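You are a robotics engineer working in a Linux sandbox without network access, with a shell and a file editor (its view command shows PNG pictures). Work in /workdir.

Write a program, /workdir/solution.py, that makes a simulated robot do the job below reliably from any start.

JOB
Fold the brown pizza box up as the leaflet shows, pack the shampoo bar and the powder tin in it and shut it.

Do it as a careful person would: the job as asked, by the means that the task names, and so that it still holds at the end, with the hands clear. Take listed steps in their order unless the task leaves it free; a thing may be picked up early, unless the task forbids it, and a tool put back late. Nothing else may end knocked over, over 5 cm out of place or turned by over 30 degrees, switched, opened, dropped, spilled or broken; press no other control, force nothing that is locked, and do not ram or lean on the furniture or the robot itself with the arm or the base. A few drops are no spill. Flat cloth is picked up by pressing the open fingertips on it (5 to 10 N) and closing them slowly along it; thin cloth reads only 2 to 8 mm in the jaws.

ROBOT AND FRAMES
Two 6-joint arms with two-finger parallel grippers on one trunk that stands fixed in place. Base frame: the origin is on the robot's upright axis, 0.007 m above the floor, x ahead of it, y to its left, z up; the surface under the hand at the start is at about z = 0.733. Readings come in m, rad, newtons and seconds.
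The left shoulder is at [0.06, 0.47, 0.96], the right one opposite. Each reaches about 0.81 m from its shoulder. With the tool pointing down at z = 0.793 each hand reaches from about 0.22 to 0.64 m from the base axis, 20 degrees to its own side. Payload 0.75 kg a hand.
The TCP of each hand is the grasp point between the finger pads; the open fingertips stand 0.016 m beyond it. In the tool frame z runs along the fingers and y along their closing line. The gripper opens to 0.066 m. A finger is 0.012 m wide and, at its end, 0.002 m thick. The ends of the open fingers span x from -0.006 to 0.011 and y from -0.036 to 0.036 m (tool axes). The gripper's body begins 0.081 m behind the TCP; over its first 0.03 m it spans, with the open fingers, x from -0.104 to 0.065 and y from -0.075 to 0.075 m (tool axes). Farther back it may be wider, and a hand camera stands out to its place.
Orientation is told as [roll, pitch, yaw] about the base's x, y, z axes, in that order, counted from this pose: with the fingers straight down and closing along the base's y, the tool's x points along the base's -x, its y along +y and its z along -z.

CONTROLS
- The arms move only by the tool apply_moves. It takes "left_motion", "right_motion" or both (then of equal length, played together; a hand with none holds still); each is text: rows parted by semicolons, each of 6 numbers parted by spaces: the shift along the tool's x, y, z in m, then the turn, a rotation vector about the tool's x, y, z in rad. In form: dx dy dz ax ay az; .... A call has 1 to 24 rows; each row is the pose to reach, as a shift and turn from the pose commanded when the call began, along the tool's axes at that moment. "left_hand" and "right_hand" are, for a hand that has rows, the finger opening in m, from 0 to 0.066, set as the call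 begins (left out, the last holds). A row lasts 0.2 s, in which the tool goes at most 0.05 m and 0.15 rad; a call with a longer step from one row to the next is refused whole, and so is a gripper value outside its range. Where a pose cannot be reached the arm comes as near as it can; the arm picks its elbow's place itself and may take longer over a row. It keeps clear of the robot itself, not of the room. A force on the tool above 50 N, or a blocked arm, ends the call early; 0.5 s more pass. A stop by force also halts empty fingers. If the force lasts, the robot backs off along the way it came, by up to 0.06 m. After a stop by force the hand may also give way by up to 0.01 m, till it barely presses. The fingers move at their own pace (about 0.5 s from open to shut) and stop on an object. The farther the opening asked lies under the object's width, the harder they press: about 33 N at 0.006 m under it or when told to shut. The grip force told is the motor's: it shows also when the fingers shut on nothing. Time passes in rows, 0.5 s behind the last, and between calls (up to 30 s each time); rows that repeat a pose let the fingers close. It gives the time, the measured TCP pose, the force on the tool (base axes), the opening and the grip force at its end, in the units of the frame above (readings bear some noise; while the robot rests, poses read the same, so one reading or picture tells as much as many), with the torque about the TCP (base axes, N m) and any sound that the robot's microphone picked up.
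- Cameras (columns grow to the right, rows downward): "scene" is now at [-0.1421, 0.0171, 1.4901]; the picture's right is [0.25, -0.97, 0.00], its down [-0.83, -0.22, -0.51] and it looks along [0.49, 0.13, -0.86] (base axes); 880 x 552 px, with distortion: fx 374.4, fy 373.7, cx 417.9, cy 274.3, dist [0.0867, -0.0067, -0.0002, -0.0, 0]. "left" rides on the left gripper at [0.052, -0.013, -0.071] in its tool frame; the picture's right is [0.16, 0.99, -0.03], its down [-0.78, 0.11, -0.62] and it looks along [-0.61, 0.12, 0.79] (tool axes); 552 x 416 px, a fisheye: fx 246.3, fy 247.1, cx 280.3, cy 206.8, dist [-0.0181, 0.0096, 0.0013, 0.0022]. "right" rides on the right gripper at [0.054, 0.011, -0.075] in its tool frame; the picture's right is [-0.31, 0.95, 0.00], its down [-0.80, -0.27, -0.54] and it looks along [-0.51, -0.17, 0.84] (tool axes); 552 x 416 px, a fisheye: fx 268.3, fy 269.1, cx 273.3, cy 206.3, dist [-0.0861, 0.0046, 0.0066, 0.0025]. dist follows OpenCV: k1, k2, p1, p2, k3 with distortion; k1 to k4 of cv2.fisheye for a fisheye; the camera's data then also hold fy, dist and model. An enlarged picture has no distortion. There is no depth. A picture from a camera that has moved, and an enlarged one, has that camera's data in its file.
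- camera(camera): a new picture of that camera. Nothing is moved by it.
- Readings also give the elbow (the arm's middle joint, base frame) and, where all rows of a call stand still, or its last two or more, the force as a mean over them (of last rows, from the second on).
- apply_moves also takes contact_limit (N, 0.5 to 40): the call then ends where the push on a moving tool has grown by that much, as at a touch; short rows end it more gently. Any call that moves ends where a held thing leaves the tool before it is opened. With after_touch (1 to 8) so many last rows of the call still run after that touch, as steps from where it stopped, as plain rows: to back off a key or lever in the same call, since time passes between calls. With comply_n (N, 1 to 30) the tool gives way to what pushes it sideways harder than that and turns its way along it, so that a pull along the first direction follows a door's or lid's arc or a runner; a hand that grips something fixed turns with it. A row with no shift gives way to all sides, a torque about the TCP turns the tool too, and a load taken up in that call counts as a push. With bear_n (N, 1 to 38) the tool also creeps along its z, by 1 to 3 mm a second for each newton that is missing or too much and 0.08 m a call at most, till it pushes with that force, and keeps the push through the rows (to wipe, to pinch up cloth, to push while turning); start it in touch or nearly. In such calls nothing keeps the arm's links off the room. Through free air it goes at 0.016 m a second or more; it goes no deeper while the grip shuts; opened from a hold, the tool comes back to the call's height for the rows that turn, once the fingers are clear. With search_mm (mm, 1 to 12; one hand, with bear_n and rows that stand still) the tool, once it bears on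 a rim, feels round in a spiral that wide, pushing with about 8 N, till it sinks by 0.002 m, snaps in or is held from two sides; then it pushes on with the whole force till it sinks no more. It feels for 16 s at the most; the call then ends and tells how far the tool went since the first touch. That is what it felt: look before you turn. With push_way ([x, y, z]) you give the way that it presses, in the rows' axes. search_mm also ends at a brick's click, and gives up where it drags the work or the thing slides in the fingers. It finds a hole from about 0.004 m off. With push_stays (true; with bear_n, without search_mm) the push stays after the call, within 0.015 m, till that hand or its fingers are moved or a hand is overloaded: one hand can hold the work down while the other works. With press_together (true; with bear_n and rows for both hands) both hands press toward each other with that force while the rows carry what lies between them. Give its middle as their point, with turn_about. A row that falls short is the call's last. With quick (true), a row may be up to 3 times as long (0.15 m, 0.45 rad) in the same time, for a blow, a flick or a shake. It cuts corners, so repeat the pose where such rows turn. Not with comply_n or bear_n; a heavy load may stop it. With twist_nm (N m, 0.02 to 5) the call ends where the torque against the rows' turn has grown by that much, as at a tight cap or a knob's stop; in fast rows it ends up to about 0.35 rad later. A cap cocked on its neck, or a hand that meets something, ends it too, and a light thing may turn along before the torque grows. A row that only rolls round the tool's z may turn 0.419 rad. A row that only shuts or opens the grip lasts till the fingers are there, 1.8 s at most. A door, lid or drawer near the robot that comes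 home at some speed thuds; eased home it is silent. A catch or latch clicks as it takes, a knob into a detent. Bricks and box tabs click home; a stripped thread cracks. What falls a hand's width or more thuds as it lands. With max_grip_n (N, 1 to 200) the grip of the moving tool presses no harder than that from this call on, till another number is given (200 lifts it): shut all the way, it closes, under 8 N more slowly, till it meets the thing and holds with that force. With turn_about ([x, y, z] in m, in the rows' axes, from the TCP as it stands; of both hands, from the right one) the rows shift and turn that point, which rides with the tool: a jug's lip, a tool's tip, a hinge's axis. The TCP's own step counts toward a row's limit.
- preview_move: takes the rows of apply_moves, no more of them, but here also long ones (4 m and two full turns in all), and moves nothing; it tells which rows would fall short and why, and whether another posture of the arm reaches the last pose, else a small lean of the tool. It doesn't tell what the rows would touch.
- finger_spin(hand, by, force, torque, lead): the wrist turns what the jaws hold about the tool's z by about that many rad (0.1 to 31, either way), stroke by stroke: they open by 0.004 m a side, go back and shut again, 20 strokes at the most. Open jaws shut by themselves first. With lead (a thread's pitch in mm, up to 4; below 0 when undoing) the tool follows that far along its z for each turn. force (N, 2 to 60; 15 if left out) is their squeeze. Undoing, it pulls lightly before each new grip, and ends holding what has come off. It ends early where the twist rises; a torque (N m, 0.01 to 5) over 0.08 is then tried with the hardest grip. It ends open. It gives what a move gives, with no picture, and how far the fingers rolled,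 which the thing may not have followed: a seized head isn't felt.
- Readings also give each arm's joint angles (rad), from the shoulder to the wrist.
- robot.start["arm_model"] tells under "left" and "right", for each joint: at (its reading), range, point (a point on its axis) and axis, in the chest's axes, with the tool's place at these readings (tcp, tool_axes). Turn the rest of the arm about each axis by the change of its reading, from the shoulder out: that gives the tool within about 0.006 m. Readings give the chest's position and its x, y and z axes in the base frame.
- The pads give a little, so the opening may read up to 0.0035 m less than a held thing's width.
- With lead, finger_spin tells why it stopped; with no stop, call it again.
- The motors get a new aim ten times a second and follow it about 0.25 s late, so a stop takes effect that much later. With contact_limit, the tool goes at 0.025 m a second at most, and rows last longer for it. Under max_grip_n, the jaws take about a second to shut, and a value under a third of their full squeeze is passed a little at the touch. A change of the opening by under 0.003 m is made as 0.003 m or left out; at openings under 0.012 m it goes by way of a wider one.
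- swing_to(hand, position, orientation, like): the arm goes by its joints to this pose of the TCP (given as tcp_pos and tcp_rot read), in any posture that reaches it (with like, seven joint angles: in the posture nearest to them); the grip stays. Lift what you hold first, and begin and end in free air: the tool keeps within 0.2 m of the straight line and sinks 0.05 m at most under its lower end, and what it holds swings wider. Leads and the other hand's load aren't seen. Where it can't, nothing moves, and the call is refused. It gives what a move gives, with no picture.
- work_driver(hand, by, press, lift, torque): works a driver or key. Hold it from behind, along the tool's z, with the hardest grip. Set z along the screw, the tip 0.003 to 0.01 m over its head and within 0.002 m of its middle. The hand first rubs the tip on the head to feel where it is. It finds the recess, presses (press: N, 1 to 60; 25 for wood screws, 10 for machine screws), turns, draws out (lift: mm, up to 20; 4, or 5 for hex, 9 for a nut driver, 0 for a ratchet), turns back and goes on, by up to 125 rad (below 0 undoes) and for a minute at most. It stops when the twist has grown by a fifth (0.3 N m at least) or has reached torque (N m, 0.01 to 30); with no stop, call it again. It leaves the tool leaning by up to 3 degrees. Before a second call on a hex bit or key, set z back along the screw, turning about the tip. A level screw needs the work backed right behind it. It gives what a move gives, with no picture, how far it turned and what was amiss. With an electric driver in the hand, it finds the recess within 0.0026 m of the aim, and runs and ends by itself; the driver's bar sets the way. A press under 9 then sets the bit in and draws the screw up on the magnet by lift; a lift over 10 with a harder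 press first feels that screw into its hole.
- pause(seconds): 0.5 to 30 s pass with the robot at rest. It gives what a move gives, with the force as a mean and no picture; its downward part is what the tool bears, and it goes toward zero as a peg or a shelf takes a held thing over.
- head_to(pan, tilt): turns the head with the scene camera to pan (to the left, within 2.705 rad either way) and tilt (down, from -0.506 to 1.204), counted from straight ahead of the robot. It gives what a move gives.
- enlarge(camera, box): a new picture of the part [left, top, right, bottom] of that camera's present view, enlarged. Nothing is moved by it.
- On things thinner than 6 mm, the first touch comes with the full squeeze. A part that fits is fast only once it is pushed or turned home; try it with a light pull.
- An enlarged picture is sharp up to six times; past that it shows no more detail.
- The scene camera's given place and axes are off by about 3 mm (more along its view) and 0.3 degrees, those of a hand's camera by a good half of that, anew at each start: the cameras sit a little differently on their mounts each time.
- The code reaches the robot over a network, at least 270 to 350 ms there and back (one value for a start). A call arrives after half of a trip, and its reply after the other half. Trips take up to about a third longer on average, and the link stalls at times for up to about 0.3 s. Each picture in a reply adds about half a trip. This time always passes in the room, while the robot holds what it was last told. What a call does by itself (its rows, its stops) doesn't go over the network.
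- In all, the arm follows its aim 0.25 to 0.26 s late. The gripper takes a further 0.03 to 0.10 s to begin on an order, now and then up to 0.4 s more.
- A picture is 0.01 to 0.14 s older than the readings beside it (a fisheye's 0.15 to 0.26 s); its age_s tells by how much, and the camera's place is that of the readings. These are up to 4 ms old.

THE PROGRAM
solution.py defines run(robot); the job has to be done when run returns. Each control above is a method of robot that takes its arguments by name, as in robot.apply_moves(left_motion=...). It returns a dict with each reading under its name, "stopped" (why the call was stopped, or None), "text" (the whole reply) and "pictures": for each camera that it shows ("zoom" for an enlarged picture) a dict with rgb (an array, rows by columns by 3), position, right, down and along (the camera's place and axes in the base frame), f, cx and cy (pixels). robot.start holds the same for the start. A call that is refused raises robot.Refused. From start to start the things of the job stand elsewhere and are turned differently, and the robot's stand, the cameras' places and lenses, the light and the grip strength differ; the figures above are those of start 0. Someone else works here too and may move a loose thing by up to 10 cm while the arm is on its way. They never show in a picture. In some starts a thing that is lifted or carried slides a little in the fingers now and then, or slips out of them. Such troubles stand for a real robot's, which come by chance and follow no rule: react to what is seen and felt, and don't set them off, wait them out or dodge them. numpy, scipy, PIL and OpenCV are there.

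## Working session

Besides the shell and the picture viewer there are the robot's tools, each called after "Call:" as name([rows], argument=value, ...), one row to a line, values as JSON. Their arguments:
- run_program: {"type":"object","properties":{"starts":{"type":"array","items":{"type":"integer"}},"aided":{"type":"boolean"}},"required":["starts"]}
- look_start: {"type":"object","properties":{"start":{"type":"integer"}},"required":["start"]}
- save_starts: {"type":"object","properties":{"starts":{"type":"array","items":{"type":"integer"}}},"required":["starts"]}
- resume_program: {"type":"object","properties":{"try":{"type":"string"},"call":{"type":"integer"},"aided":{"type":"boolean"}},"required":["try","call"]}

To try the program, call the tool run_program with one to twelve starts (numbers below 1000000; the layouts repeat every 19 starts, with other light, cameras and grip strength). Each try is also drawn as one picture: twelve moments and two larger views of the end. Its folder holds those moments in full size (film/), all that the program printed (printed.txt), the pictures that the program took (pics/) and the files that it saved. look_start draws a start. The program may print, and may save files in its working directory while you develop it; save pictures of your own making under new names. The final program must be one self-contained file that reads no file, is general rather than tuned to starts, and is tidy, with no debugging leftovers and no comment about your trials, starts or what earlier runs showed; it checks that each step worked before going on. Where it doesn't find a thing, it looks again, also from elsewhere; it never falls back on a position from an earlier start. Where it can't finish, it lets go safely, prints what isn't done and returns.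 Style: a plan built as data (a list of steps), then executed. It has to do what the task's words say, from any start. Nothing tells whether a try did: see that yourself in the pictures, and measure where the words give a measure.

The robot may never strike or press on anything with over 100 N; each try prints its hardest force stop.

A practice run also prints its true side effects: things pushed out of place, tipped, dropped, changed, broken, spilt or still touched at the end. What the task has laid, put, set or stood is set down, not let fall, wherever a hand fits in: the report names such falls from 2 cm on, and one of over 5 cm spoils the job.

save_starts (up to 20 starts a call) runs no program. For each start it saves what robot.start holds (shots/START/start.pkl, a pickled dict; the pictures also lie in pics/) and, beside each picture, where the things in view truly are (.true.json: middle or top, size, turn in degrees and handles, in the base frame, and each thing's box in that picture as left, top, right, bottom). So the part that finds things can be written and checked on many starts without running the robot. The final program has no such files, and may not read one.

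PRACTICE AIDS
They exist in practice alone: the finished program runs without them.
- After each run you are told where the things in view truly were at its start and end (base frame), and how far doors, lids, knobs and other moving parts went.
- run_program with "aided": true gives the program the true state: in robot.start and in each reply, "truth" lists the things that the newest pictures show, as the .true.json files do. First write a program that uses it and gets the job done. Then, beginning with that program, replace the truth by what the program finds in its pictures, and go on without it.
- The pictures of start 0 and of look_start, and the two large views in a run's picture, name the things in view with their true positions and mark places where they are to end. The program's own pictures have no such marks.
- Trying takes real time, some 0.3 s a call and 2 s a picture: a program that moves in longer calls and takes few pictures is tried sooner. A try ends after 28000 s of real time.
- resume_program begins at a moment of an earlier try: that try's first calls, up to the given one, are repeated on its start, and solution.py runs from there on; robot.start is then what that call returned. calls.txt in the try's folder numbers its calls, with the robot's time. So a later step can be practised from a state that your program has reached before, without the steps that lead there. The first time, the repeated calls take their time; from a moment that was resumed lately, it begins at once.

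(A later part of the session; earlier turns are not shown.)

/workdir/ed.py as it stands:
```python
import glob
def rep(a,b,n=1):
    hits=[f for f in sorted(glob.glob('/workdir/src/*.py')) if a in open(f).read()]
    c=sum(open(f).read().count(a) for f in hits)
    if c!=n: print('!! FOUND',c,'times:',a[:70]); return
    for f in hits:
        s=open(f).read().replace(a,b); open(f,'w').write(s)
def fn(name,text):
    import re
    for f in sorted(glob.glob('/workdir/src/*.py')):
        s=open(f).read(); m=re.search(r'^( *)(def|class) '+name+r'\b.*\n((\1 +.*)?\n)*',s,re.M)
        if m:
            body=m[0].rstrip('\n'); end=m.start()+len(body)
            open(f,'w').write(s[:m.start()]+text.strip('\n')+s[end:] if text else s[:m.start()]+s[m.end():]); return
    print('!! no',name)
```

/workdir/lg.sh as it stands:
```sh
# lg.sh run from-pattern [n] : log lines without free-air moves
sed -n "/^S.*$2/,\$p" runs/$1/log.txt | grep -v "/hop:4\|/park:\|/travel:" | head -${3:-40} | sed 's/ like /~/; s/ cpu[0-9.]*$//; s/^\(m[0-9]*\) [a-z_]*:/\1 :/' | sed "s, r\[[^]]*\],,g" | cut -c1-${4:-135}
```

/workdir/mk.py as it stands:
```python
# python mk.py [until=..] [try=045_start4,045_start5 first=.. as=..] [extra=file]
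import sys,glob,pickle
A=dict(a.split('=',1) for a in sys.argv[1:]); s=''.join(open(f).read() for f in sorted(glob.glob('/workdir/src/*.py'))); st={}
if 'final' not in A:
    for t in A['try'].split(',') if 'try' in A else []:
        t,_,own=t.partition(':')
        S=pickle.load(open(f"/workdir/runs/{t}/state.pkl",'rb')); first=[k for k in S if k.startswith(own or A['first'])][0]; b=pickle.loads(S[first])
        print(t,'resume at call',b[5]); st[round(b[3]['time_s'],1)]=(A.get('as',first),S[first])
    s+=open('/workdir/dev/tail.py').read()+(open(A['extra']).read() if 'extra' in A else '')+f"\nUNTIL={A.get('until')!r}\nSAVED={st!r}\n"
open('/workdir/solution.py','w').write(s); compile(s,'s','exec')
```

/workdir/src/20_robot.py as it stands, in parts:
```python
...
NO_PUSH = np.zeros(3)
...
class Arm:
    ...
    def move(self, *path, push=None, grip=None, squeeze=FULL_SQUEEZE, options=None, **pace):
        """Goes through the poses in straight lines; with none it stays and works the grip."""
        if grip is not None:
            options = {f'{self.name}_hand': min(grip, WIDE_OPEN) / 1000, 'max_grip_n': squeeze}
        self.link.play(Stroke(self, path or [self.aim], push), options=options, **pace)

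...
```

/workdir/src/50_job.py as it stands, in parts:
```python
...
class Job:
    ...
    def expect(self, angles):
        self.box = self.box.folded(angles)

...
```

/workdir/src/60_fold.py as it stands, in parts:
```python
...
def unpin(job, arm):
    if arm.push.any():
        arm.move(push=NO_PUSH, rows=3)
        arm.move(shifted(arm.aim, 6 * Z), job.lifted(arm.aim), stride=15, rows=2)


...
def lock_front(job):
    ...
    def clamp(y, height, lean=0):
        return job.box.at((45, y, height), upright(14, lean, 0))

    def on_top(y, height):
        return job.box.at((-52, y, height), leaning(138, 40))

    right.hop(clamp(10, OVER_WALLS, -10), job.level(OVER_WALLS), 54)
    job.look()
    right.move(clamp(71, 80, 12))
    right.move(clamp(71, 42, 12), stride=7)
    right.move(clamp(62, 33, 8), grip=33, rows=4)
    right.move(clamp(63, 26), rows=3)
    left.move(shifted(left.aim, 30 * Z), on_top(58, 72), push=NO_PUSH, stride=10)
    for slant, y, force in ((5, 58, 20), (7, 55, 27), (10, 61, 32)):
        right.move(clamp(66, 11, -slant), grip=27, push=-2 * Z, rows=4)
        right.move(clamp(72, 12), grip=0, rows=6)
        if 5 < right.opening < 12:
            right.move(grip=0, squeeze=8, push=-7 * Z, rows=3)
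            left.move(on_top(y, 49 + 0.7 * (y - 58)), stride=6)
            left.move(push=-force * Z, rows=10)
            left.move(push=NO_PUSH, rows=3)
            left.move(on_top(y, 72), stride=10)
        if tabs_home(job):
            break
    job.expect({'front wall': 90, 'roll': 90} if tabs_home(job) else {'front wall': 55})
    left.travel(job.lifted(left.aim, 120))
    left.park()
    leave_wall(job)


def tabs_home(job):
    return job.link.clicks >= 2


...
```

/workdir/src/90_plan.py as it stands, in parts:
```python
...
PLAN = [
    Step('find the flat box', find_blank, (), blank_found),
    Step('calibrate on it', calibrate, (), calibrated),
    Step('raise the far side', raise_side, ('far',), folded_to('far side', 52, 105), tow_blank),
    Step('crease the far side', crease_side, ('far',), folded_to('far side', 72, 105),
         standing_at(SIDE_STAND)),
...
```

Call:
resume_program(try="061_start9", call=356, aided=true)

```text
start 9: the program ran to its end; ended at 1182 s after 229 calls; force stops 0; side effects: none; picture: runs/065_start9/film.png
truly, at the start (base frame, m): brown pizza box middle [0.453, -0.006, 0.744], turned -168.0 degrees; shampoo bar middle [0.356, 0.249, 0.757], turned 20.0 degrees; brown pizza box inside top [0.453, -0.007, 0.746], turned -168.0 degrees; powder tin middle [0.446, 0.269, 0.757], turned 40.0 degrees; goods tray middle [0.402, 0.263, 0.749], turned -69.0 degrees; brown pizza box right side middle [0.35, -0.027, 0.744], turned to -0.0 degrees (shut 90.0, open 0.0); brown pizza box right back ear middle [0.37, -0.125, 0.744], turned to 0.0 degrees (shut 90.0, open 0.0); brown pizza box back wall middle [0.473, -0.104, 0.744], turned to -0.0 degrees (shut 90.0, open 0.0); brown pizza box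 right front ear middle [0.329, 0.073, 0.744], turned to -0.0 degrees (shut 90.0, open 0.0); brown pizza box inner wall middle [0.422, 0.146, 0.744], turned to 0.0 degrees (shut 90.0, open 0.0); brown pizza box right lid wing middle [0.4, -0.22, 0.744], turned to 0.0 degrees (shut 90.0, open 0.0); brown pizza box front wall middle [0.433, 0.093, 0.744], turned to -0.0 degrees (shut 90.0, open 0.0); brown pizza box wall top middle [0.427, 0.12, 0.744], turned to -0.0 degrees (shut 90.0, open 0.0); brown pizza box lid middle [0.493, -0.198, 0.744], turned to 0.0 degrees (shut 90.0, open 0.0); brown pizza box left side middle [0.557, 0.016, 0.744], turned to -0.0 degrees (shut 90.0, open 0.0); brown pizza box left back ear middle [0.577, -0.083, 0.744], turned to 0.0 degrees (shut 90.0, open 0.0)
truly, at the end (base frame, m): brown pizza box middle [0.388, -0.169, 0.745], turned -173.0 degrees; shampoo bar middle [0.356, 0.249, 0.757], turned 20.0 degrees; brown pizza box inside top [0.388, -0.171, 0.746], turned -173.0 degrees; powder tin middle [0.446, 0.269, 0.757], turned 40.0 degrees; brown pizza box right lid wing middle [0.319, -0.379, 0.745], turned to 0.3 degrees (shut 90.0, open 0.0); brown pizza box lid flap middle [0.425, -0.454, 0.745], turned to 1.4 degrees (shut 90.0, open 0.0); brown pizza box lid middle [0.413, -0.364, 0.745], turned to -0.2 degrees (shut 90.0, open 0.0); laundry tub middle [0.545, 0.524, 0.782], turned -78.0 degrees; brown pizza box right back ear middle [0.341, -0.254, 0.771], turned to 79.2 degrees (shut 90.0, open 0.0); checked towel middle [0.562, 0.553, 0.771], its own corners [[0.49, 0.516, 0.748], [0.558, 0.457, 0.765], [0.684, 0.642, 0.795], [0.505, 0.499, 0.792]], 19% lying open; brown pizza box back wall middle [0.401, -0.269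, 0.745], turned to 0.1 degrees (shut 90.0, open 0.0); brown pizza box left lid wing middle [0.508, -0.354, 0.745], turned to 0.7 degrees (shut 90.0, open 0.0); goods tray middle [0.402, 0.263, 0.749], turned -69.0 degrees; brown pizza box left back ear middle [0.458, -0.238, 0.774], turned to 80.2 degrees (shut 90.0, open 0.0); brown pizza box right side middle [0.305, -0.18, 0.769], turned to 84.7 degrees (shut 90.0, open 0.0)
truly, parts that move: brown pizza box right side turns from 90 (shut) to 0 (open) degrees: -0 at the start, -0 to 89.5 on the way, 84.7 at the end; brown pizza box right back ear turns from 90 (shut) to 0 (open) degrees: 0 at the start, 0 to 80.5 on the way, 79.2 at the end; brown pizza box back wall turns from 90 (shut) to 0 (open) degrees: -0 at the start, -1.6 to 3.4 on the way, 0.1 at the end; brown pizza box right front ear turns from 90 (shut) to 0 (open) degrees: -0 at the start, -0 to 97.4 on the way, 83.3 at the end; brown pizza box inner wall turns from 90 (shut) to 0 (open) degrees: 0 at the start, 0 to 121.5 on the way, 71.6 at the end; brown pizza box right lid wing turns from 90 (shut) to 0 (open) degrees: 0 at the start, 0 to 0.3 on the way, 0.3 at the end; brown pizza box front wall turns from 90 (shut) to 0 (open) degrees: -0 at the start, -0.2 to 91.4 on the way, 52.2 at the end; brown pizza box wall top turns from 90 (shut) to 0 (open) degrees: -0 at the start, -0 to 72.2 on the way, 31.7 at the end
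Trying to roll it over the ears and lock its tabs: the check did not pass.
Trying to roll it over the ears and lock its tabs: the check did not pass.
Trying to roll it over the ears and lock its tabs: the check did not pass.
Trying to roll it over the ears and lock its tabs: the check did not pass.
FAILED roll it over the ears and lock its tabs
```

```bash
cd /workdir; sh lg.sh 065_start9 "roll it" 44 150 | tail -28
```

```text
m396 :33/leave_wall:1 r [80 -29.7 11.1] e[0.4 -1 -0.9] w44.5 F[0 0 -5] ffe=108 roll=48 top=46
m397 :33/leave_wall:2 r [80.4 -29.3 80.2] e[0.8 -0.6 0.2] w44.5 F[0 0 -3] ffe=105
m399 :13/hop:5 r [45 10.2 80 ] e[0 0.2 -0 ] w54.3 F[-7 -5 1] top=57
L400 pic8 err[-1.9  4.4  0.6] ~0.88
m401 :15 r [46.8 73.1 78.8] e[1.8 2.1 -1.2] w54.3 F[-10 -10 0] top=58
m402 :16 r [46.5 71.8 42 ] e[1.5 0.8 -0 ] w54.3 F[2 1 3] top=58
m403 :17 r [46.2 68 38.4] e[1.2 6 5.4] w31.9 F[7 9 2] roll=62 top=57 box[382 -180 744 -173]
m404 :18 r [47.1 67.9 32.4] e[2.1 4.9 6.4] w31.9 F[6 9 3] fw=87 roll=68 top=56
m405 :19 l [-52.6 58.1 66.9] e[-0.6 0.1 -5.1] w0.0 F[3 -12 -3] top=56
m406 :21 r [48.5 67 30.9] e[3.5 1 19.9] w27.7 F[0 -2 1] fs=86 ns=86 roll=72 top=53 box[382 -183 744 -173] STOP stopped in row 2 (right hand): the held
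m407 :21 r [49 66.6 19.8] e[4 0.6 8.8] w28.1 F[5 4 4] roll=77 top=52
m408 :22 r [48.2 71.8 17.9] e[3.2 -0.2 5.9] w8.0 F[-8 -10 8] fw=90 roll=90 top=59 box[381 -186 745 -174]
m409 :24 r [48.4 71.8 17.6] e[3.4 -0.2 5.6] w8.7 F[-1 -3 15] fs=88 ns=88 top=60
m410 :25 l [-51.3 57 46 ] e[0.7 -1 -3 ] w0.0 F[-1 5 8] top=61
m411 :26 l [-51.1 57.6 45.5] e[0.9 -0.4 -3.5] w0.0 F[2 -5 23] top=66
m412 :27 l [-51.2 56.5 45.8] e[0.8 -1.5 -3.2] w0.0 F[0 -1 -2] top=67
m413 :28 l [-52.6 58.5 58.4] e[-0.6 0.5 -13.6] w0.0 F[1 -5 -4] top=67
m414 :21 r [43.5 68.7 10.2] e[-1.5 2.7 -0.8] w27.4 F[9 7 0] fw=88 roll=79 bw=2 top=55 box[380 -181 748 -173]
m415 :22 r [44.4 74.5 11.4] e[-0.6 2.5 -0.6] w8.4 F[-7 -7 2] fw=91 roll=90 bw=-1 top=58 box[382 -183 751 -174]
m416 :24 r [43.4 73.2 6.4] e[-1.6 1.2 -5.6] w8.7 F[2 2 2] top=60 box[380 -184 745 -174]
m417 :25 l [-51.2 52.6 42.4] e[0.8 -2.4 -4.5] w0.0 F[-2 8 6] top=60
m418 :26 l [-51.2 56.2 41.1] e[0.8 1.2 -5.8] w0.0 F[1 -8 31] top=67 box[380 -184 750 -174]
m419 :27 l [-51.6 53.4 41.6] e[0.4 -1.6 -5.3] w0.0 F[1 -4 -2] top=68 box[379 -184 745 -174]
m420 :28 l [-53.1 56.4 55.1] e[-1.1 1.4 -16.9] w0.0 F[0 -3 -4] top=67
m421 :21 r [43.6 67.7 11.5] e[-1.4 1.7 0.5] w27.4 F[7 6 1] roll=80 bw=1 top=51 box[381 -183 746 -174]
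m422 :22 r [43.2 73.4 10.7] e[-1.8 1.4 -1.3] w8.4 F[-8 -8 1] roll=90 bw=-1 top=59 box[381 -184 748 -174]
m423 :24 r [43.8 73.1 8.2] e[-1.2 1.1 -3.8] w8.7 F[3 2 6] top=60 box[381 -184 745 -174]
m424 :25 l [-51.6 57.9 45.8] e[0.4 -3.1 -5.3] w0.0 F[0 -6 7] top=60
```

```bash
cd /workdir && cat > /tmp/e.py <<'EOF'
import sys; sys.path.insert(0,'/workdir')
from ed import *
s=open('/workdir/src/60_fold.py').read()
a=s.index("    for slant, y, force in ((5, 58, 20)"); b=s.index("    job.expect({'front wall': 90, 'roll': 90} if")
rep(s[a:b],'''    left.move(on_top(58, 47), stride=6)
    for slant, first, meanwhile, last in ((5, 16, 6, 22), (8, 25, 20, 30), (10, 30, 2, 36)):
        left.move(push=-first * Z, rows=3)
        right.move(clamp(66, 11, -slant), grip=27, push=-2 * Z, rows=4)
        right.move(clamp(69, 11, -slant), grip=20, rows=3)
        left.move(push=-meanwhile * Z, rows=2)
        right.move(clamp(72, 12), grip=0, rows=5)
        if 5 < right.opening < 12:
            right.move(grip=0, squeeze=8, push=-7 * Z, rows=3)
            left.move(push=-last * Z, rows=8)
        if tabs_home(job):
            break
    unpin(job, left)
''')
p='/workdir/mk.py'; s=open(p).read()
s=s.replace('''\\nSAVED={st!r}\\n"''','''\\nSAVED={st!r}\\n"+(f"PLAN=[s._replace(tries={A['tries']}) for s in PLAN]\\n" if 'tries' in A else '')''')
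open(p,'w').write(s)
EOF
python /tmp/e.py; python mk.py try=061_start1,061_start9 "first=roll the" "as=raise the front wall" "until=raise the back" tries=1
```

```text
061_start1 resume at call 325
061_start9 resume at call 356
```

Call:
resume_program(try="061_start9", call=356, aided=true)

```text
start 9: the program ran to its end; ended at 847 s after 68 calls; force stops 0; side effects: none; picture: runs/066_start9/film.png
truly, at the start (base frame, m): brown pizza box middle [0.453, -0.006, 0.744], turned -168.0 degrees; shampoo bar middle [0.356, 0.249, 0.757], turned 20.0 degrees; brown pizza box inside top [0.453, -0.007, 0.746], turned -168.0 degrees; powder tin middle [0.446, 0.269, 0.757], turned 40.0 degrees; goods tray middle [0.402, 0.263, 0.749], turned -69.0 degrees; brown pizza box right side middle [0.35, -0.027, 0.744], turned to -0.0 degrees (shut 90.0, open 0.0); brown pizza box right back ear middle [0.37, -0.125, 0.744], turned to 0.0 degrees (shut 90.0, open 0.0); brown pizza box back wall middle [0.473, -0.104, 0.744], turned to -0.0 degrees (shut 90.0, open 0.0); brown pizza box right front ear middle [0.329, 0.073, 0.744], turned to -0.0 degrees (shut 90.0, open 0.0); brown pizza box inner wall middle [0.422, 0.146, 0.744], turned to 0.0 degrees (shut 90.0, open 0.0); brown pizza box right lid wing middle [0.4, -0.22, 0.744], turned to 0.0 degrees (shut 90.0, open 0.0); brown pizza box front wall middle [0.433, 0.093, 0.744], turned to -0.0 degrees (shut 90.0, open 0.0); brown pizza box wall top middle [0.427, 0.12, 0.744], turned to -0.0 degrees (shut 90.0, open 0.0); brown pizza box lid middle [0.493, -0.198, 0.744], turned to 0.0 degrees (shut 90.0, open 0.0); brown pizza box left side middle [0.557, 0.016, 0.744], turned to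 -0.0 degrees (shut 90.0, open 0.0); brown pizza box left back ear middle [0.577, -0.083, 0.744], turned to 0.0 degrees (shut 90.0, open 0.0)
truly, at the end (base frame, m): brown pizza box middle [0.377, -0.18, 0.745], turned -177.0 degrees; shampoo bar middle [0.356, 0.249, 0.757], turned 20.0 degrees; brown pizza box inside top [0.377, -0.182, 0.746], turned -177.0 degrees; powder tin middle [0.446, 0.269, 0.757], turned 40.0 degrees; brown pizza box left front ear middle [0.426, -0.104, 0.769], turned to 89.6 degrees (shut 90.0, open 0.0); brown pizza box wall top middle [0.373, -0.106, 0.793], turned to 81.6 degrees (shut 90.0, open 0.0); brown pizza box inner wall middle [0.373, -0.11, 0.77], turned to 97.5 degrees (shut 90.0, open 0.0); brown pizza box front wall middle [0.373, -0.103, 0.769], turned to 89.5 degrees (shut 90.0, open 0.0); brown pizza box left side middle [0.459, -0.175, 0.769], turned to 88.8 degrees (shut 90.0, open 0.0); brown pizza box right front ear middle [0.32, -0.11, 0.769], turned to 89.6 degrees (shut 90.0, open 0.0); brown pizza box left back ear middle [0.437, -0.254, 0.769], turned to 81.2 degrees (shut 90.0, open 0.0); brown pizza box right side middle [0.295, -0.185, 0.769], turned to 88.8 degrees (shut 90.0, open 0.0); brown pizza box right back ear middle [0.326, -0.261, 0.769], turned to 80.1 degrees (shut 90.0, open 0.0); brown pizza box back wall middle [0.383, -0.28, 0.744], turned to -0.0 degrees (shut 90.0, open 0.0); leaflet middle [0.701, -0.002, 0.876], turned -82.0 degrees; brown pizza box lid middle [0.388, -0.376, 0.744], turned to -0.0 degrees (shut 90.0, open 0.0)
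truly, parts that move: brown pizza box right side turns from 90 (shut) to 0 (open) degrees: -0 at the start, -0 to 89.3 on the way, 88.8 at the end; brown pizza box right back ear turns from 90 (shut) to 0 (open) degrees: 0 at the start, 0 to 80.5 on the way, 80.1 at the end; brown pizza box back wall turns from 90 (shut) to 0 (open) degrees: -0 at the start, -1.6 to 0.3 on the way, -0 at the end; brown pizza box right front ear turns from 90 (shut) to 0 (open) degrees: -0 at the start, -0 to 98.3 on the way, 89.6 at the end; brown pizza box inner wall turns from 90 (shut) to 0 (open) degrees: 0 at the start, 0 to 110.5 on the way, 97.5 at the end; brown pizza box right lid wing turns from 90 (shut) to 0 (open) degrees: 0 at the start, 0 to 0.2 on the way, 0.2 at the end; brown pizza box front wall turns from 90 (shut) to 0 (open) degrees: -0 at the start, -0.2 to 91.3 on the way, 89.5 at the end; brown pizza box wall top turns from 90 (shut) to 0 (open) degrees: -0 at the start, -0 to 87.2 on the way, 81.6 at the end
```

```bash
cd /workdir; sh lg.sh 066_start9 "roll it" 48 130 | tail -n +18
```

```text
m397 :33/leave_wall:2 r [81.3 -31.6 80 ] e[1.3 -0.4 -0 ] w44.5 F[0 0 -3] ffe=104
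m399 :13/hop:5 r [45.7 10.5 80.4] e[0.7 0.5 0.4] w54.3 F[-6 -5 1] top=69
L400 pic8 err[-2.5  4.4  0.8] ~0.90
m401 :15 r [46.3 72.7 78.4] e[1.3 1.7 -1.6] w54.3 F[-9 -9 0] top=69
m402 :16 r [47.3 71.5 42 ] e[2.3 0.5 -0 ] w54.3 F[2 2 2] top=70
m403 :17 r [47 66.2 37.1] e[2 4.2 4.1] w33.8 F[7 9 0] fs=87 ns=87 ffe=94 nfe=94 fw=90 roll=60 top=73 box[381 -177 744 -173]
m404 :18 r [47.9 62.9 29.7] e[2.9 -0.1 3.7] w33.4 F[7 6 2] ffe=89 nfe=89 fw=87 roll=69 top=79 box[381 -183 745 -174]
m405 :19 l [-53.1 57.5 67.4] e[-1.1 -0.5 -4.6] w0.0 F[3 -12 -3] top=79
m406 :20 l [-51.4 58.4 44.3] e[0.6 0.4 -2.7] w0.0 F[0 3 2] top=80
m407 :22 l [-51.2 58.9 43.5] e[0.8 0.9 -3.5] w0.0 F[2 -2 16] top=81
m408 :23 r [50.3 64.3 17.7] e[5.3 -1.7 6.7] w27.0 F[5 5 6] roll=78 top=87 box[378 -183 746 -176]
m409 :24 r [50.1 66.2 17.9] e[5.1 -2.8 6.9] w21.3 F[-10 -10 12] ns=89 roll=82 top=87
m410 :25 l [-51.6 58.9 42.4] e[0.4 0.9 -4.6] w0.0 F[2 -2 1] top=87
m411 :26 r [50.2 68.8 17.7] e[5.2 -3.2 5.7] w12.2 F[-5 -5 13] fw=89 roll=87 top=71
m412 :22 l [-51.8 59.2 43.3] e[0.2 1.2 -3.7] w0.0 F[3 -11 24] top=70
m413 :23 r [42.6 71.2 10.3] e[-2.4 5.2 -0.7] w26.2 F[6 8 -1] top=71
m414 :24 r [43.9 70.4 11.2] e[-1.1 1.4 0.2] w20.5 F[-10 -7 4] top=71
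m415 :25 l [-52 60.2 43.4] e[0 2.2 -3.6] w0.0 F[2 -7 11] top=71
m416 :26 r [44.1 73 10.7] e[-0.9 1 -1.3] w8.4 F[-9 -6 3] roll=90 top=70 box[377 -181 746 -176]
m417 :28 r [44.2 73.2 10.3] e[-0.8 1.2 -1.7] w9.1 F[3 4 10] top=72
m418 :29 l [-52.3 62.9 42.1] e[-0.3 4.9 -4.9] w0.0 F[2 -4 28] bw=-2 top=82 box[377 -180 748 -176] HEARD click, click
m419 :32/unpin:2 l [-53 57.2 44.7] e[-1 -0.8 -2.3] w0.0 F[0 2 -2] bw=0 top=83 box[376 -180 745 -177]
m420 :32/unpin:3 l [-54.8 56 75.1] e[-2.8 -2 -4.9] w0.0 F[0 0 -4] top=83
m423 :36/leave_wall:1 r [43.5 72.3 9.3] e[-1.5 0.3 -2.7] w44.1 F[1 1 -4] top=82
m424 :36/leave_wall:2 r [45.5 72.5 77.7] e[0.5 0.5 -2.3] w44.1 F[0 0 -3] top=82
S424 t846 raise the back wall | [ 377. -180.  745.] -177.0 fs=89 ns=89 ffe=90 nfe=90 fbe=81 nbe=80 fw=90 roll=90
S424 t846 end | [ 377. -180.  745.] -177.0 fs=89 ns=89 ffe=90 nfe=90 fbe=81 nbe=80 fw=90 roll=90 cpu 6
```

```bash
cd /workdir && cat > /tmp/e.py <<'EOF'
import sys; sys.path.insert(0,'/workdir')
from ed import *
rep("((5, 16, 6, 22), (8, 25, 20, 30), (10, 30, 2, 36))","((6, 18, 10, 26), (8, 25, 20, 31), (10, 30, 4, 34))")
rep('''        right.move(clamp(72, 12), grip=0, rows=5)
''','''        right.move(clamp(73, 13, 2), grip=0, push=NO_PUSH, rows=8)
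''')
rep("right.move(grip=0, squeeze=8, push=-7 * Z, rows=3)","right.move(clamp(73, 12), grip=0, squeeze=8, push=-7 * Z, rows=3)")
EOF
python /tmp/e.py; python mk.py tries=3
```

```text
(no output)
```

Call:
run_program(starts=[0,1,3,4,5,6,8,10,16,17,18,28], aided=true)

```text
start 0: the program ran to its end; ended at 1621 s after 764 calls; force stops 0; side effects: none; picture: runs/067_start0/film.png
truly, at the start (base frame, m): brown pizza box middle [0.433, -0.114, 0.735], turned 138.0 degrees; shampoo bar middle [0.553, 0.135, 0.748], turned -179.0 degrees; brown pizza box inside top [0.432, -0.115, 0.736], turned 138.0 degrees; powder tin middle [0.465, 0.15, 0.747], turned 108.0 degrees; brown pizza box back wall middle [0.366, -0.189, 0.735], turned to -0.0 degrees (shut 90.0, open 0.0); brown pizza box lid middle [0.303, -0.261, 0.735], turned to 0.0 degrees (shut 90.0, open 0.0); brown pizza box left back ear middle [0.445, -0.258, 0.735], turned to 0.0 degrees (shut 90.0, open 0.0); brown pizza box right front ear middle [0.422, 0.033, 0.735], turned to -0.0 degrees (shut 90.0, open 0.0); brown pizza box right back ear middle [0.287, -0.119, 0.735], turned to 0.0 degrees (shut 90.0, open 0.0); brown pizza box left lid wing middle [0.372, -0.326, 0.735], turned to 0.0 degrees (shut 90.0, open 0.0); brown pizza box right lid wing middle [0.229, -0.2, 0.735], turned to 0.0 degrees (shut 90.0, open 0.0); brown pizza box right side middle [0.354, -0.043, 0.735], turned to -0.0 degrees (shut 90.0, open 0.0); brown pizza box left side middle [0.512, -0.184, 0.735], turned to -0.0 degrees (shut 90.0, open 0.0); brown pizza box lid flap middle [0.242, -0.329, 0.735], turned to 0.0 degrees (shut 90.0, open 0.0); goods tray middle [0.517, 0.164, 0.739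], turned 79.0 degrees; brown pizza box front wall middle [0.5, -0.038, 0.735], turned to -0.0 degrees (shut 90.0, open 0.0)
truly, at the end (base frame, m): brown pizza box middle [0.358, -0.041, 0.735], turned -178.0 degrees; shampoo bar middle [0.34, -0.048, 0.747], turned 93.0 degrees; brown pizza box inside top [0.358, -0.042, 0.736], turned -178.0 degrees; powder tin middle [0.392, -0.035, 0.746], turned 171.0 degrees
truly, parts that move: brown pizza box back wall turns from 90 (shut) to 0 (open) degrees: -0 at the start, -1 to 90.5 on the way, 87.5 at the end; brown pizza box lid turns from 90 (shut) to 0 (open) degrees: 0 at the start, -1.3 to 94.9 on the way, 94.9 at the end; brown pizza box left back ear turns from 90 (shut) to 0 (open) degrees: 0 at the start, -1.4 to 155.3 on the way, 89.4 at the end; brown pizza box right front ear turns from 90 (shut) to 0 (open) degrees: -0 at the start, -8.7 to 149.3 on the way, 89.6 at the end; brown pizza box right back ear turns from 90 (shut) to 0 (open) degrees: 0 at the start, -8.7 to 153.7 on the way, 89.4 at the end; brown pizza box left lid wing turns from 90 (shut) to 0 (open) degrees: 0 at the start, -0.2 to 161.4 on the way, 87.8 at the end; brown pizza box right lid wing turns from 90 (shut) to 0 (open) degrees: 0 at the start, -0.4 to 161.4 on the way, 87.8 at the end; brown pizza box right side turns from 90 (shut) to 0 (open) degrees: -0 at the start, -0 to 138.5 on the way, 89.8 at the end
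Trying to roll it over the ears and lock its tabs: the left hand did not get where it was sent.

start 1: the program ran to its end; ended at 389 s after 204 calls; force stops 0; side effects: none; picture: runs/067_start1/film.png
truly, at the start (base frame, m): brown pizza box middle [0.339, -0.315, 0.747], turned 152.0 degrees; shampoo bar middle [0.501, -0.033, 0.759], turned 137.0 degrees; brown pizza box inside top [0.338, -0.317, 0.749], turned 152.0 degrees; powder tin middle [0.408, -0.048, 0.759], turned 92.0 degrees; leaflet middle [0.646, -0.35, 0.879], turned -111.0 degrees; brown pizza box left side middle [0.433, -0.364, 0.747], turned to -0.0 degrees (shut 90.0, open 0.0); brown pizza box left back ear middle [0.386, -0.453, 0.747], turned to 0.0 degrees (shut 90.0, open 0.0); brown pizza box left front ear middle [0.48, -0.273, 0.747], turned to -0.0 degrees (shut 90.0, open 0.0); brown pizza box back wall middle [0.292, -0.404, 0.747], turned to -0.0 degrees (shut 90.0, open 0.0); brown pizza box front wall middle [0.386, -0.226, 0.747], turned to -0.0 degrees (shut 90.0, open 0.0); brown pizza box left lid wing middle [0.331, -0.536, 0.747], turned to 0.0 degrees (shut 90.0, open 0.0); brown pizza box wall top middle [0.399, -0.202, 0.747], turned to -0.0 degrees (shut 90.0, open 0.0); brown pizza box inner wall middle [0.411, -0.178, 0.747], turned to 0.0 degrees (shut 90.0, open 0.0); brown pizza box lid middle [0.248, -0.489, 0.747], turned to 0.0 degrees (shut 90.0, open 0.0); brown pizza box right side middle [0.246, -0.266, 0.747], turned to -0.0 degrees (shut 90.0, open 0.0); brown pizza box right back ear middle [0.199, -0.355, 0.747], turned to 0.0 degrees (shut 90.0, open 0.0)
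truly, at the end (base frame, m): brown pizza box middle [0.375, -0.301, 0.747], turned 165.0 degrees; shampoo bar middle [0.501, -0.033, 0.759], turned 137.0 degrees; brown pizza box inside top [0.374, -0.303, 0.749], turned 165.0 degrees; powder tin middle [0.408, -0.048, 0.759], turned 92.0 degrees; brown pizza box lid middle [0.323, -0.49, 0.747], turned to -0.0 degrees (shut 90.0, open 0.0); brown pizza box lid flap middle [0.299, -0.578, 0.747], turned to 0.0 degrees (shut 90.0, open 0.0); brown pizza box right lid wing middle [0.23, -0.468, 0.747], turned to 0.2 degrees (shut 90.0, open 0.0); brown pizza box left back ear middle [0.435, -0.421, 0.77], turned to -9.7 degrees (shut 90.0, open 0.0); brown pizza box back wall middle [0.348, -0.398, 0.747], turned to 0.0 degrees (shut 90.0, open 0.0); brown pizza box left lid wing middle [0.414, -0.519, 0.747], turned to 0.2 degrees (shut 90.0, open 0.0); brown pizza box right back ear middle [0.247, -0.37, 0.748], turned to 0.2 degrees (shut 90.0, open 0.0); brown pizza box left side middle [0.457, -0.324, 0.771], turned to 81.8 degrees (shut 90.0, open 0.0); brown pizza box right side middle [0.273, -0.273, 0.747], turned to 0.2 degrees (shut 90.0, open 0.0); leaflet middle [0.646, -0.35, 0.879], turned -111.0 degrees; brown pizza box left front ear middle [0.488, -0.226, 0.77], turned to -9.7 degrees (shut 90.0, open 0.0); brown pizza box front wall middle [0.402, -0.204, 0.747], turned to 0.1 degrees (shut 90.0, open 0.0)
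truly, parts that move: brown pizza box left side turns from 90 (shut) to 0 (open) degrees: -0 at the start, -0 to 143 on the way, 81.8 at the end; brown pizza box left back ear turns from 90 (shut) to 0 (open) degrees: 0 at the start, -19.3 to 0 on the way, -9.7 at the end; brown pizza box left front ear turns from 90 (shut) to 0 (open) degrees: -0 at the start, -19.4 to -0 on the way, -9.7 at the end; brown pizza box back wall turns from 90 (shut) to 0 (open) degrees: -0 at the start, -0.4 to 0.3 on the way, 0 at the end; brown pizza box front wall turns from 90 (shut) to 0 (open) degrees: -0 at the start, -0 to 0.3 on the way, 0.1 at the end; brown pizza box left lid wing turns from 90 (shut) to 0 (open) degrees: 0 at the start, 0 to 0.2 on the way, 0.2 at the end; brown pizza box wall top turns from 90 (shut) to 0 (open) degrees: -0 at the start, -0 to -0 on the way, -0 at the end; brown pizza box inner wall turns from 90 (shut) to 0 (open) degrees: 0 at the start, 0 to 0 on the way, 0 at the end
Trying to crease the far side: the check did not pass.
Trying to crease the far side: the check did not pass.
Trying to crease the far side: the check did not pass.
FAILED crease the far side

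start 3: the program ran to its end; ended at 1472 s after 713 calls; force stops 0; side effects: goods tray was pushed out of place; picture: runs/067_start3/film.png
truly, at the start (base frame, m): brown pizza box middle [0.338, -0.251, 0.735], turned 169.0 degrees; shampoo bar middle [0.469, 0.029, 0.747], turned -21.0 degrees; brown pizza box inside top [0.338, -0.253, 0.736], turned 169.0 degrees; powder tin middle [0.381, -0.008, 0.746], turned -105.0 degrees; leaflet middle [0.622, -0.367, 0.866], turned -82.0 degrees; brown pizza box left side middle [0.442, -0.272, 0.735], turned to -0.0 degrees (shut 90.0, open 0.0); brown pizza box left back ear middle [0.423, -0.37, 0.735], turned to 0.0 degrees (shut 90.0, open 0.0); brown pizza box back wall middle [0.319, -0.35, 0.735], turned to -0.0 degrees (shut 90.0, open 0.0); brown pizza box left front ear middle [0.462, -0.171, 0.735], turned to -0.0 degrees (shut 90.0, open 0.0); brown pizza box left lid wing middle [0.394, -0.465, 0.735], turned to 0.0 degrees (shut 90.0, open 0.0); brown pizza box lid middle [0.301, -0.444, 0.735], turned to 0.0 degrees (shut 90.0, open 0.0); brown pizza box front wall middle [0.358, -0.152, 0.735], turned to -0.0 degrees (shut 90.0, open 0.0); brown pizza box wall top middle [0.363, -0.126, 0.735], turned to -0.0 degrees (shut 90.0, open 0.0); brown pizza box inner wall middle [0.368, -0.099, 0.735], turned to 0.0 degrees (shut 90.0, open 0.0); brown pizza box right side middle [0.235, -0.231, 0.735], turned to -0.0 degrees (shut 90.0, open 0.0); brown pizza box right back ear middle [0.216, -0.329, 0.735], turned to 0.0 degrees (shut 90.0, open 0.0)
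truly, at the end (base frame, m): brown pizza box middle [0.355, -0.057, 0.735], turned -173.0 degrees; shampoo bar middle [0.339, -0.091, 0.746], turned -84.0 degrees; brown pizza box inside top [0.355, -0.058, 0.736], turned -173.0 degrees; powder tin middle [0.393, -0.053, 0.746], turned -53.0 degrees; brown pizza box lid flap middle [0.373, -0.21, 0.916], turned to 59.6 degrees (shut 90.0, open 0.0); brown pizza box right lid wing middle [0.29, -0.188, 0.845], turned to 80.3 degrees (shut 90.0, open 0.0); brown pizza box lid middle [0.371, -0.194, 0.835], turned to 20.4 degrees (shut 90.0, open 0.0); brown pizza box left lid wing middle [0.446, -0.169, 0.845], turned to 89.0 degrees (shut 90.0, open 0.0); leaflet middle [0.639, -0.365, 0.866], turned -82.0 degrees; checked towel middle [0.585, 0.288, 0.763], its own corners [[0.5, 0.272, 0.738], [0.553, 0.192, 0.755], [0.714, 0.371, 0.819], [0.537, 0.242, 0.776]], 17% lying open
truly, parts that move: brown pizza box left side turns from 90 (shut) to 0 (open) degrees: -0 at the start, -0 to 137.3 on the way, 89.8 at the end; brown pizza box left back ear turns from 90 (shut) to 0 (open) degrees: 0 at the start, -6.7 to 154.1 on the way, 87.2 at the end; brown pizza box back wall turns from 90 (shut) to 0 (open) degrees: -0 at the start, -1 to 90.8 on the way, 54.9 at the end; brown pizza box left front ear turns from 90 (shut) to 0 (open) degrees: -0 at the start, -6.7 to 152.6 on the way, 89.6 at the end; brown pizza box left lid wing turns from 90 (shut) to 0 (open) degrees: 0 at the start, 0 to 165.2 on the way, 89 at the end; brown pizza box lid turns from 90 (shut) to 0 (open) degrees: 0 at the start, -0.8 to 41.8 on the way, 20.4 at the end; brown pizza box front wall turns from 90 (shut) to 0 (open) degrees: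 -0 at the start, -1.7 to 90.7 on the way, 89.4 at the end; brown pizza box wall top turns from 90 (shut) to 0 (open) degrees: -0 at the start, -0.1 to 97 on the way, 94.1 at the end
Trying to crease the far side: the check did not pass.
Trying to roll it over the ears and lock its tabs: the left hand did not get where it was sent.
Trying to crease the lid: the right hand did not get where it was sent.
Trying to shut the lid: the box is not to be made out.
Trying to shut the lid: the box is not to be made out.
Trying to shut the lid: the box is not to be made out.
FAILED shut the lid

start 4: the program ran to its end; ended at 873 s after 440 calls; force stops 0; side effects: none; picture: runs/067_start4/film.png
truly, at the start (base frame, m): brown pizza box middle [0.344, -0.149, 0.746], turned 175.0 degrees; shampoo bar middle [0.433, 0.139, 0.759], turned 73.0 degrees; brown pizza box inside top [0.344, -0.151, 0.748], turned 175.0 degrees; powder tin middle [0.422, 0.228, 0.759], turned 35.0 degrees; brown pizza box right side middle [0.239, -0.14, 0.746], turned to -0.0 degrees (shut 90.0, open 0.0); brown pizza box front wall middle [0.353, -0.049, 0.746], turned to -0.0 degrees (shut 90.0, open 0.0); brown pizza box inner wall middle [0.358, 0.005, 0.746], turned to 0.0 degrees (shut 90.0, open 0.0); brown pizza box back wall middle [0.335, -0.25, 0.746], turned to -0.0 degrees (shut 90.0, open 0.0); brown pizza box right front ear middle [0.248, -0.038, 0.746], turned to -0.0 degrees (shut 90.0, open 0.0); brown pizza box wall top middle [0.356, -0.022, 0.746], turned to -0.0 degrees (shut 90.0, open 0.0); brown pizza box left side middle [0.449, -0.159, 0.746], turned to -0.0 degrees (shut 90.0, open 0.0); brown pizza box right back ear middle [0.23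, -0.24, 0.746], turned to 0.0 degrees (shut 90.0, open 0.0); brown pizza box left front ear middle [0.458, -0.057, 0.746], turned to -0.0 degrees (shut 90.0, open 0.0); brown pizza box left back ear middle [0.44, -0.259, 0.746], turned to 0.0 degrees (shut 90.0, open 0.0); goods tray middle [0.444, 0.186, 0.751], turned 0.0 degrees; brown pizza box lid middle [0.326, -0.345, 0.746], turned to 0.0 degrees (shut 90.0, open 0.0)
truly, at the end (base frame, m): brown pizza box middle [0.422, -0.2, 0.746], turned -143.0 degrees; shampoo bar middle [0.433, 0.139, 0.759], turned 73.0 degrees; brown pizza box inside top [0.423, -0.201, 0.748], turned -143.0 degrees; powder tin middle [0.422, 0.228, 0.759], turned 35.0 degrees; brown pizza box right lid wing middle [0.465, -0.417, 0.746], turned to 0.1 degrees (shut 90.0, open 0.0); brown pizza box right back ear middle [0.419, -0.3, 0.777], turned to 80.2 degrees (shut 90.0, open 0.0); brown pizza box right side middle [0.351, -0.253, 0.77], turned to 73.5 degrees (shut 90.0, open 0.0); brown pizza box lid middle [0.54, -0.357, 0.746], turned to 0.0 degrees (shut 90.0, open 0.0); brown pizza box back wall middle [0.483, -0.281, 0.746], turned to -0.0 degrees (shut 90.0, open 0.0); brown pizza box right front ear middle [0.327, -0.174, 0.778], turned to 79.8 degrees (shut 90.0, open 0.0); brown pizza box lid flap middle [0.594, -0.43, 0.746], turned to 0.0 degrees (shut 90.0, open 0.0); brown pizza box left back ear middle [0.519, -0.225, 0.777], turned to 80.3 degrees (shut 90.0, open 0.0); laundry tub middle [0.637, 0.403, 0.786], turned -91.0 degrees; checked towel middle [0.653, 0.427, 0.777], its own corners [[0.564, 0.415, 0.75], [0.619, 0.329, 0.759], [0.772, 0.508, 0.829], [0.578, 0.393, 0.815]], 18% lying open
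truly, parts that move: brown pizza box right side turns from 90 (shut) to 0 (open) degrees: -0 at the start, -0 to 135.6 on the way, 73.5 at the end; brown pizza box front wall turns from 90 (shut) to 0 (open) degrees: -0 at the start, -2.5 to 90.7 on the way, 40.6 at the end; brown pizza box inner wall turns from 90 (shut) to 0 (open) degrees: 0 at the start, 0 to 44.7 on the way, 17.5 at the end; brown pizza box back wall turns from 90 (shut) to 0 (open) degrees: -0 at the start, -0.9 to 0.8 on the way, -0 at the end; brown pizza box right front ear turns from 90 (shut) to 0 (open) degrees: -0 at the start, -2.2 to 148.8 on the way, 79.8 at the end; brown pizza box wall top turns from 90 (shut) to 0 (open) degrees: -0 at the start, -0.1 to 87.5 on the way, 41.2 at the end; brown pizza box left side turns from 90 (shut) to 0 (open) degrees: -0 at the start, -0 to 134.7 on the way, 73.7 at the end; brown pizza box right back ear turns from 90 (shut) to 0 (open) degrees: 0 at the start, -2.2 to 154.3 on the way, 80.2 at the end
Trying to roll it over the ears and lock its tabs: the right hand did not get where it was sent.
Trying to roll it over the ears and lock its tabs: the left hand did not get where it was sent.
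Trying to roll it over the ears and lock its tabs: the box is not to be made out.
FAILED roll it over the ears and lock its tabs

start 5: the program ran to its end; ended at 1287 s after 612 calls; force stops 0; side effects: none; picture: runs/067_start5/film.png
truly, at the start (base frame, m): brown pizza box middle [0.338, -0.111, 0.741], turned -166.0 degrees; shampoo bar middle [0.477, 0.174, 0.753], turned -84.0 degrees; brown pizza box inside top [0.338, -0.113, 0.742], turned -166.0 degrees; powder tin middle [0.567, 0.211, 0.753], turned -62.0 degrees; brown pizza box front wall middle [0.313, -0.014, 0.741], turned to -0.0 degrees (shut 90.0, open 0.0); brown pizza box right side middle [0.235, -0.137, 0.741], turned to -0.0 degrees (shut 90.0, open 0.0); brown pizza box back wall middle [0.362, -0.209, 0.741], turned to -0.0 degrees (shut 90.0, open 0.0); brown pizza box left side middle [0.44, -0.086, 0.741], turned to -0.0 degrees (shut 90.0, open 0.0); brown pizza box wall top middle [0.307, 0.013, 0.741], turned to -0.0 degrees (shut 90.0, open 0.0); brown pizza box right front ear middle [0.211, -0.038, 0.741], turned to -0.0 degrees (shut 90.0, open 0.0); brown pizza box right back ear middle [0.26, -0.234, 0.741], turned to 0.0 degrees (shut 90.0, open 0.0); brown pizza box left front ear middle [0.415, 0.014, 0.741], turned to -0.0 degrees (shut 90.0, open 0.0); brown pizza box left back ear middle [0.465, -0.183, 0.741], turned to 0.0 degrees (shut 90.0, open 0.0); brown pizza box inner wall middle [0.3, 0.039, 0.741], turned to 0.0 degrees (shut 90.0, open 0.0); brown pizza box lid middle [0.386, -0.302, 0.741], turned to 0.0 degrees (shut 90.0, open 0.0); brown pizza box right lid wing middle [0.294, -0.328, 0.741], turned to 0.0 degrees (shut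 90.0, open 0.0)
truly, at the end (base frame, m): brown pizza box middle [0.367, -0.038, 0.741], turned -177.0 degrees; shampoo bar middle [0.344, -0.024, 0.752], turned -87.0 degrees; brown pizza box inside top [0.367, -0.04, 0.743], turned -177.0 degrees; powder tin middle [0.405, -0.066, 0.752], turned -44.0 degrees; laundry tub middle [0.595, 0.452, 0.782], turned -87.0 degrees; checked towel middle [0.614, 0.477, 0.769], its own corners [[0.535, 0.453, 0.744], [0.594, 0.38, 0.762], [0.722, 0.561, 0.83], [0.593, 0.425, 0.77]], 17% lying open
truly, parts that move: brown pizza box front wall turns from 90 (shut) to 0 (open) degrees: -0 at the start, -3.2 to 91 on the way, 89.4 at the end; brown pizza box right side turns from 90 (shut) to 0 (open) degrees: -0 at the start, -0 to 137.3 on the way, 89.8 at the end; brown pizza box back wall turns from 90 (shut) to 0 (open) degrees: -0 at the start, -1.2 to 90.5 on the way, 87.5 at the end; brown pizza box left side turns from 90 (shut) to 0 (open) degrees: -0 at the start, -0 to 138.8 on the way, 89.8 at the end; brown pizza box wall top turns from 90 (shut) to 0 (open) degrees: -0 at the start, -0 to 97.5 on the way, 94.9 at the end; brown pizza box right front ear turns from 90 (shut) to 0 (open) degrees: -0 at the start, -4.7 to 149.3 on the way, 89.6 at the end; brown pizza box right back ear turns from 90 (shut) to 0 (open) degrees: 0 at the start, -4.8 to 154.4 on the way, 89.4 at the end; brown pizza box left front ear turns from 90 (shut) to 0 (open) degrees: -0 at the start, -8.2 to 151.2 on the way, 89.6 at the end
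Trying to crease the far side: the check did not pass.

start 6: the program ran to its end; ended at 2357 s after 1253 calls; force stops 0; side effects: none; picture: runs/067_start6/film.png
truly, at the start (base frame, m): brown pizza box middle [0.471, -0.109, 0.74], turned 178.0 degrees; shampoo bar middle [0.306, 0.166, 0.753], turned 76.0 degrees; brown pizza box inside top [0.471, -0.111, 0.742], turned 178.0 degrees; powder tin middle [0.29, 0.252, 0.753], turned -161.0 degrees; goods tray middle [0.312, 0.216, 0.745], turned 10.0 degrees; brown pizza box right side middle [0.366, -0.105, 0.74], turned to -0.0 degrees (shut 90.0, open 0.0); brown pizza box inner wall middle [0.477, 0.046, 0.74], turned to 0.0 degrees (shut 90.0, open 0.0); brown pizza box right back ear middle [0.362, -0.205, 0.74], turned to 0.0 degrees (shut 90.0, open 0.0); laundry tub middle [0.526, 0.444, 0.783], turned -75.0 degrees; brown pizza box right front ear middle [0.37, -0.003, 0.74], turned to -0.0 degrees (shut 90.0, open 0.0); brown pizza box wall top middle [0.476, 0.019, 0.74], turned to -0.0 degrees (shut 90.0, open 0.0); checked towel middle [0.545, 0.469, 0.767], its own corners [[0.47, 0.434, 0.744], [0.537, 0.375, 0.759], [0.641, 0.568, 0.809], [0.504, 0.409, 0.788]], 18% lying open; brown pizza box back wall middle [0.468, -0.21, 0.74], turned to -0.0 degrees (shut 90.0, open 0.0); brown pizza box front wall middle [0.475, -0.009, 0.74], turned to -0.0 degrees (shut 90.0, open 0.0); brown pizza box right lid wing middle [0.369, -0.305, 0.74], turned to 0.0 degrees (shut 90.0, open 0.0); brown pizza box lid middle [0.464, -0.305, 0.74], turned to 0.0 degrees (shut 90.0, open 0.0)
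truly, at the end (base frame, m): brown pizza box middle [0.366, -0.04, 0.74], turned -177.0 degrees; shampoo bar middle [0.343, -0.048, 0.751], turned 93.0 degrees; brown pizza box inside top [0.366, -0.042, 0.742], turned -177.0 degrees; powder tin middle [0.29, 0.252, 0.753], turned -161.0 degrees; brown pizza box lid flap middle [0.38, -0.27, 0.87], turned to 60.6 degrees (shut 90.0, open 0.0); brown pizza box right lid wing middle [0.298, -0.211, 0.825], turned to 86.8 degrees (shut 90.0, open 0.0); laundry tub middle [0.526, 0.444, 0.783], turned -75.0 degrees; checked towel middle [0.545, 0.469, 0.767], its own corners [[0.47, 0.434, 0.744], [0.537, 0.375, 0.759], [0.641, 0.568, 0.809], [0.504, 0.409, 0.788]], 18% lying open; brown pizza box lid middle [0.377, -0.215, 0.808], turned to 3.9 degrees (shut 90.0, open 0.0); brown pizza box left lid wing middle [0.453, -0.202, 0.825], turned to 88.2 degrees (shut 90.0, open 0.0); goods tray middle [0.312, 0.216, 0.745], turned 10.0 degrees
truly, parts that move: brown pizza box right side turns from 90 (shut) to 0 (open) degrees: -0 at the start, -0 to 141.5 on the way, 89.7 at the end; brown pizza box inner wall turns from 90 (shut) to 0 (open) degrees: 0 at the start, 0 to 108.6 on the way, 84.5 at the end; brown pizza box right back ear turns from 90 (shut) to 0 (open) degrees: 0 at the start, -17.6 to 154.3 on the way, 84.7 at the end; brown pizza box right front ear turns from 90 (shut) to 0 (open) degrees: -0 at the start, -17.7 to 149.4 on the way, 89.6 at the end; brown pizza box wall top turns from 90 (shut) to 0 (open) degrees: -0 at the start, -0 to 98.3 on the way, 94.6 at the end; brown pizza box back wall turns from 90 (shut) to 0 (open) degrees: -0 at the start, -1 to 85.9 on the way, 32.3 at the end;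 brown pizza box front wall turns from 90 (shut) to 0 (open) degrees: -0 at the start, -2.7 to 90.7 on the way, 89.4 at the end; brown pizza box right lid wing turns from 90 (shut) to 0 (open) degrees: 0 at the start, 0 to 163.5 on the way, 86.8 at the end
Trying to roll it over the ears and lock its tabs: the left hand did not get where it was sent.
Trying to pack the tin: left hand out of reach, approached as far as the arm can: row 5 (row 5: the arm would meet the robot's body; short by 0.012 m and 0.0 rad).
Trying to pack the tin: left hand out of reach, approached as far as the arm can: row 5 (row 5: the arm would meet the robot's body; short by 0.012 m and 0.0 rad).
Trying to pack the tin: left hand out of reach, approached as far as the arm can: row 5 (row 5: the arm would meet the robot's body; short by 0.012 m and 0.0 rad).
FAILED pack the tin

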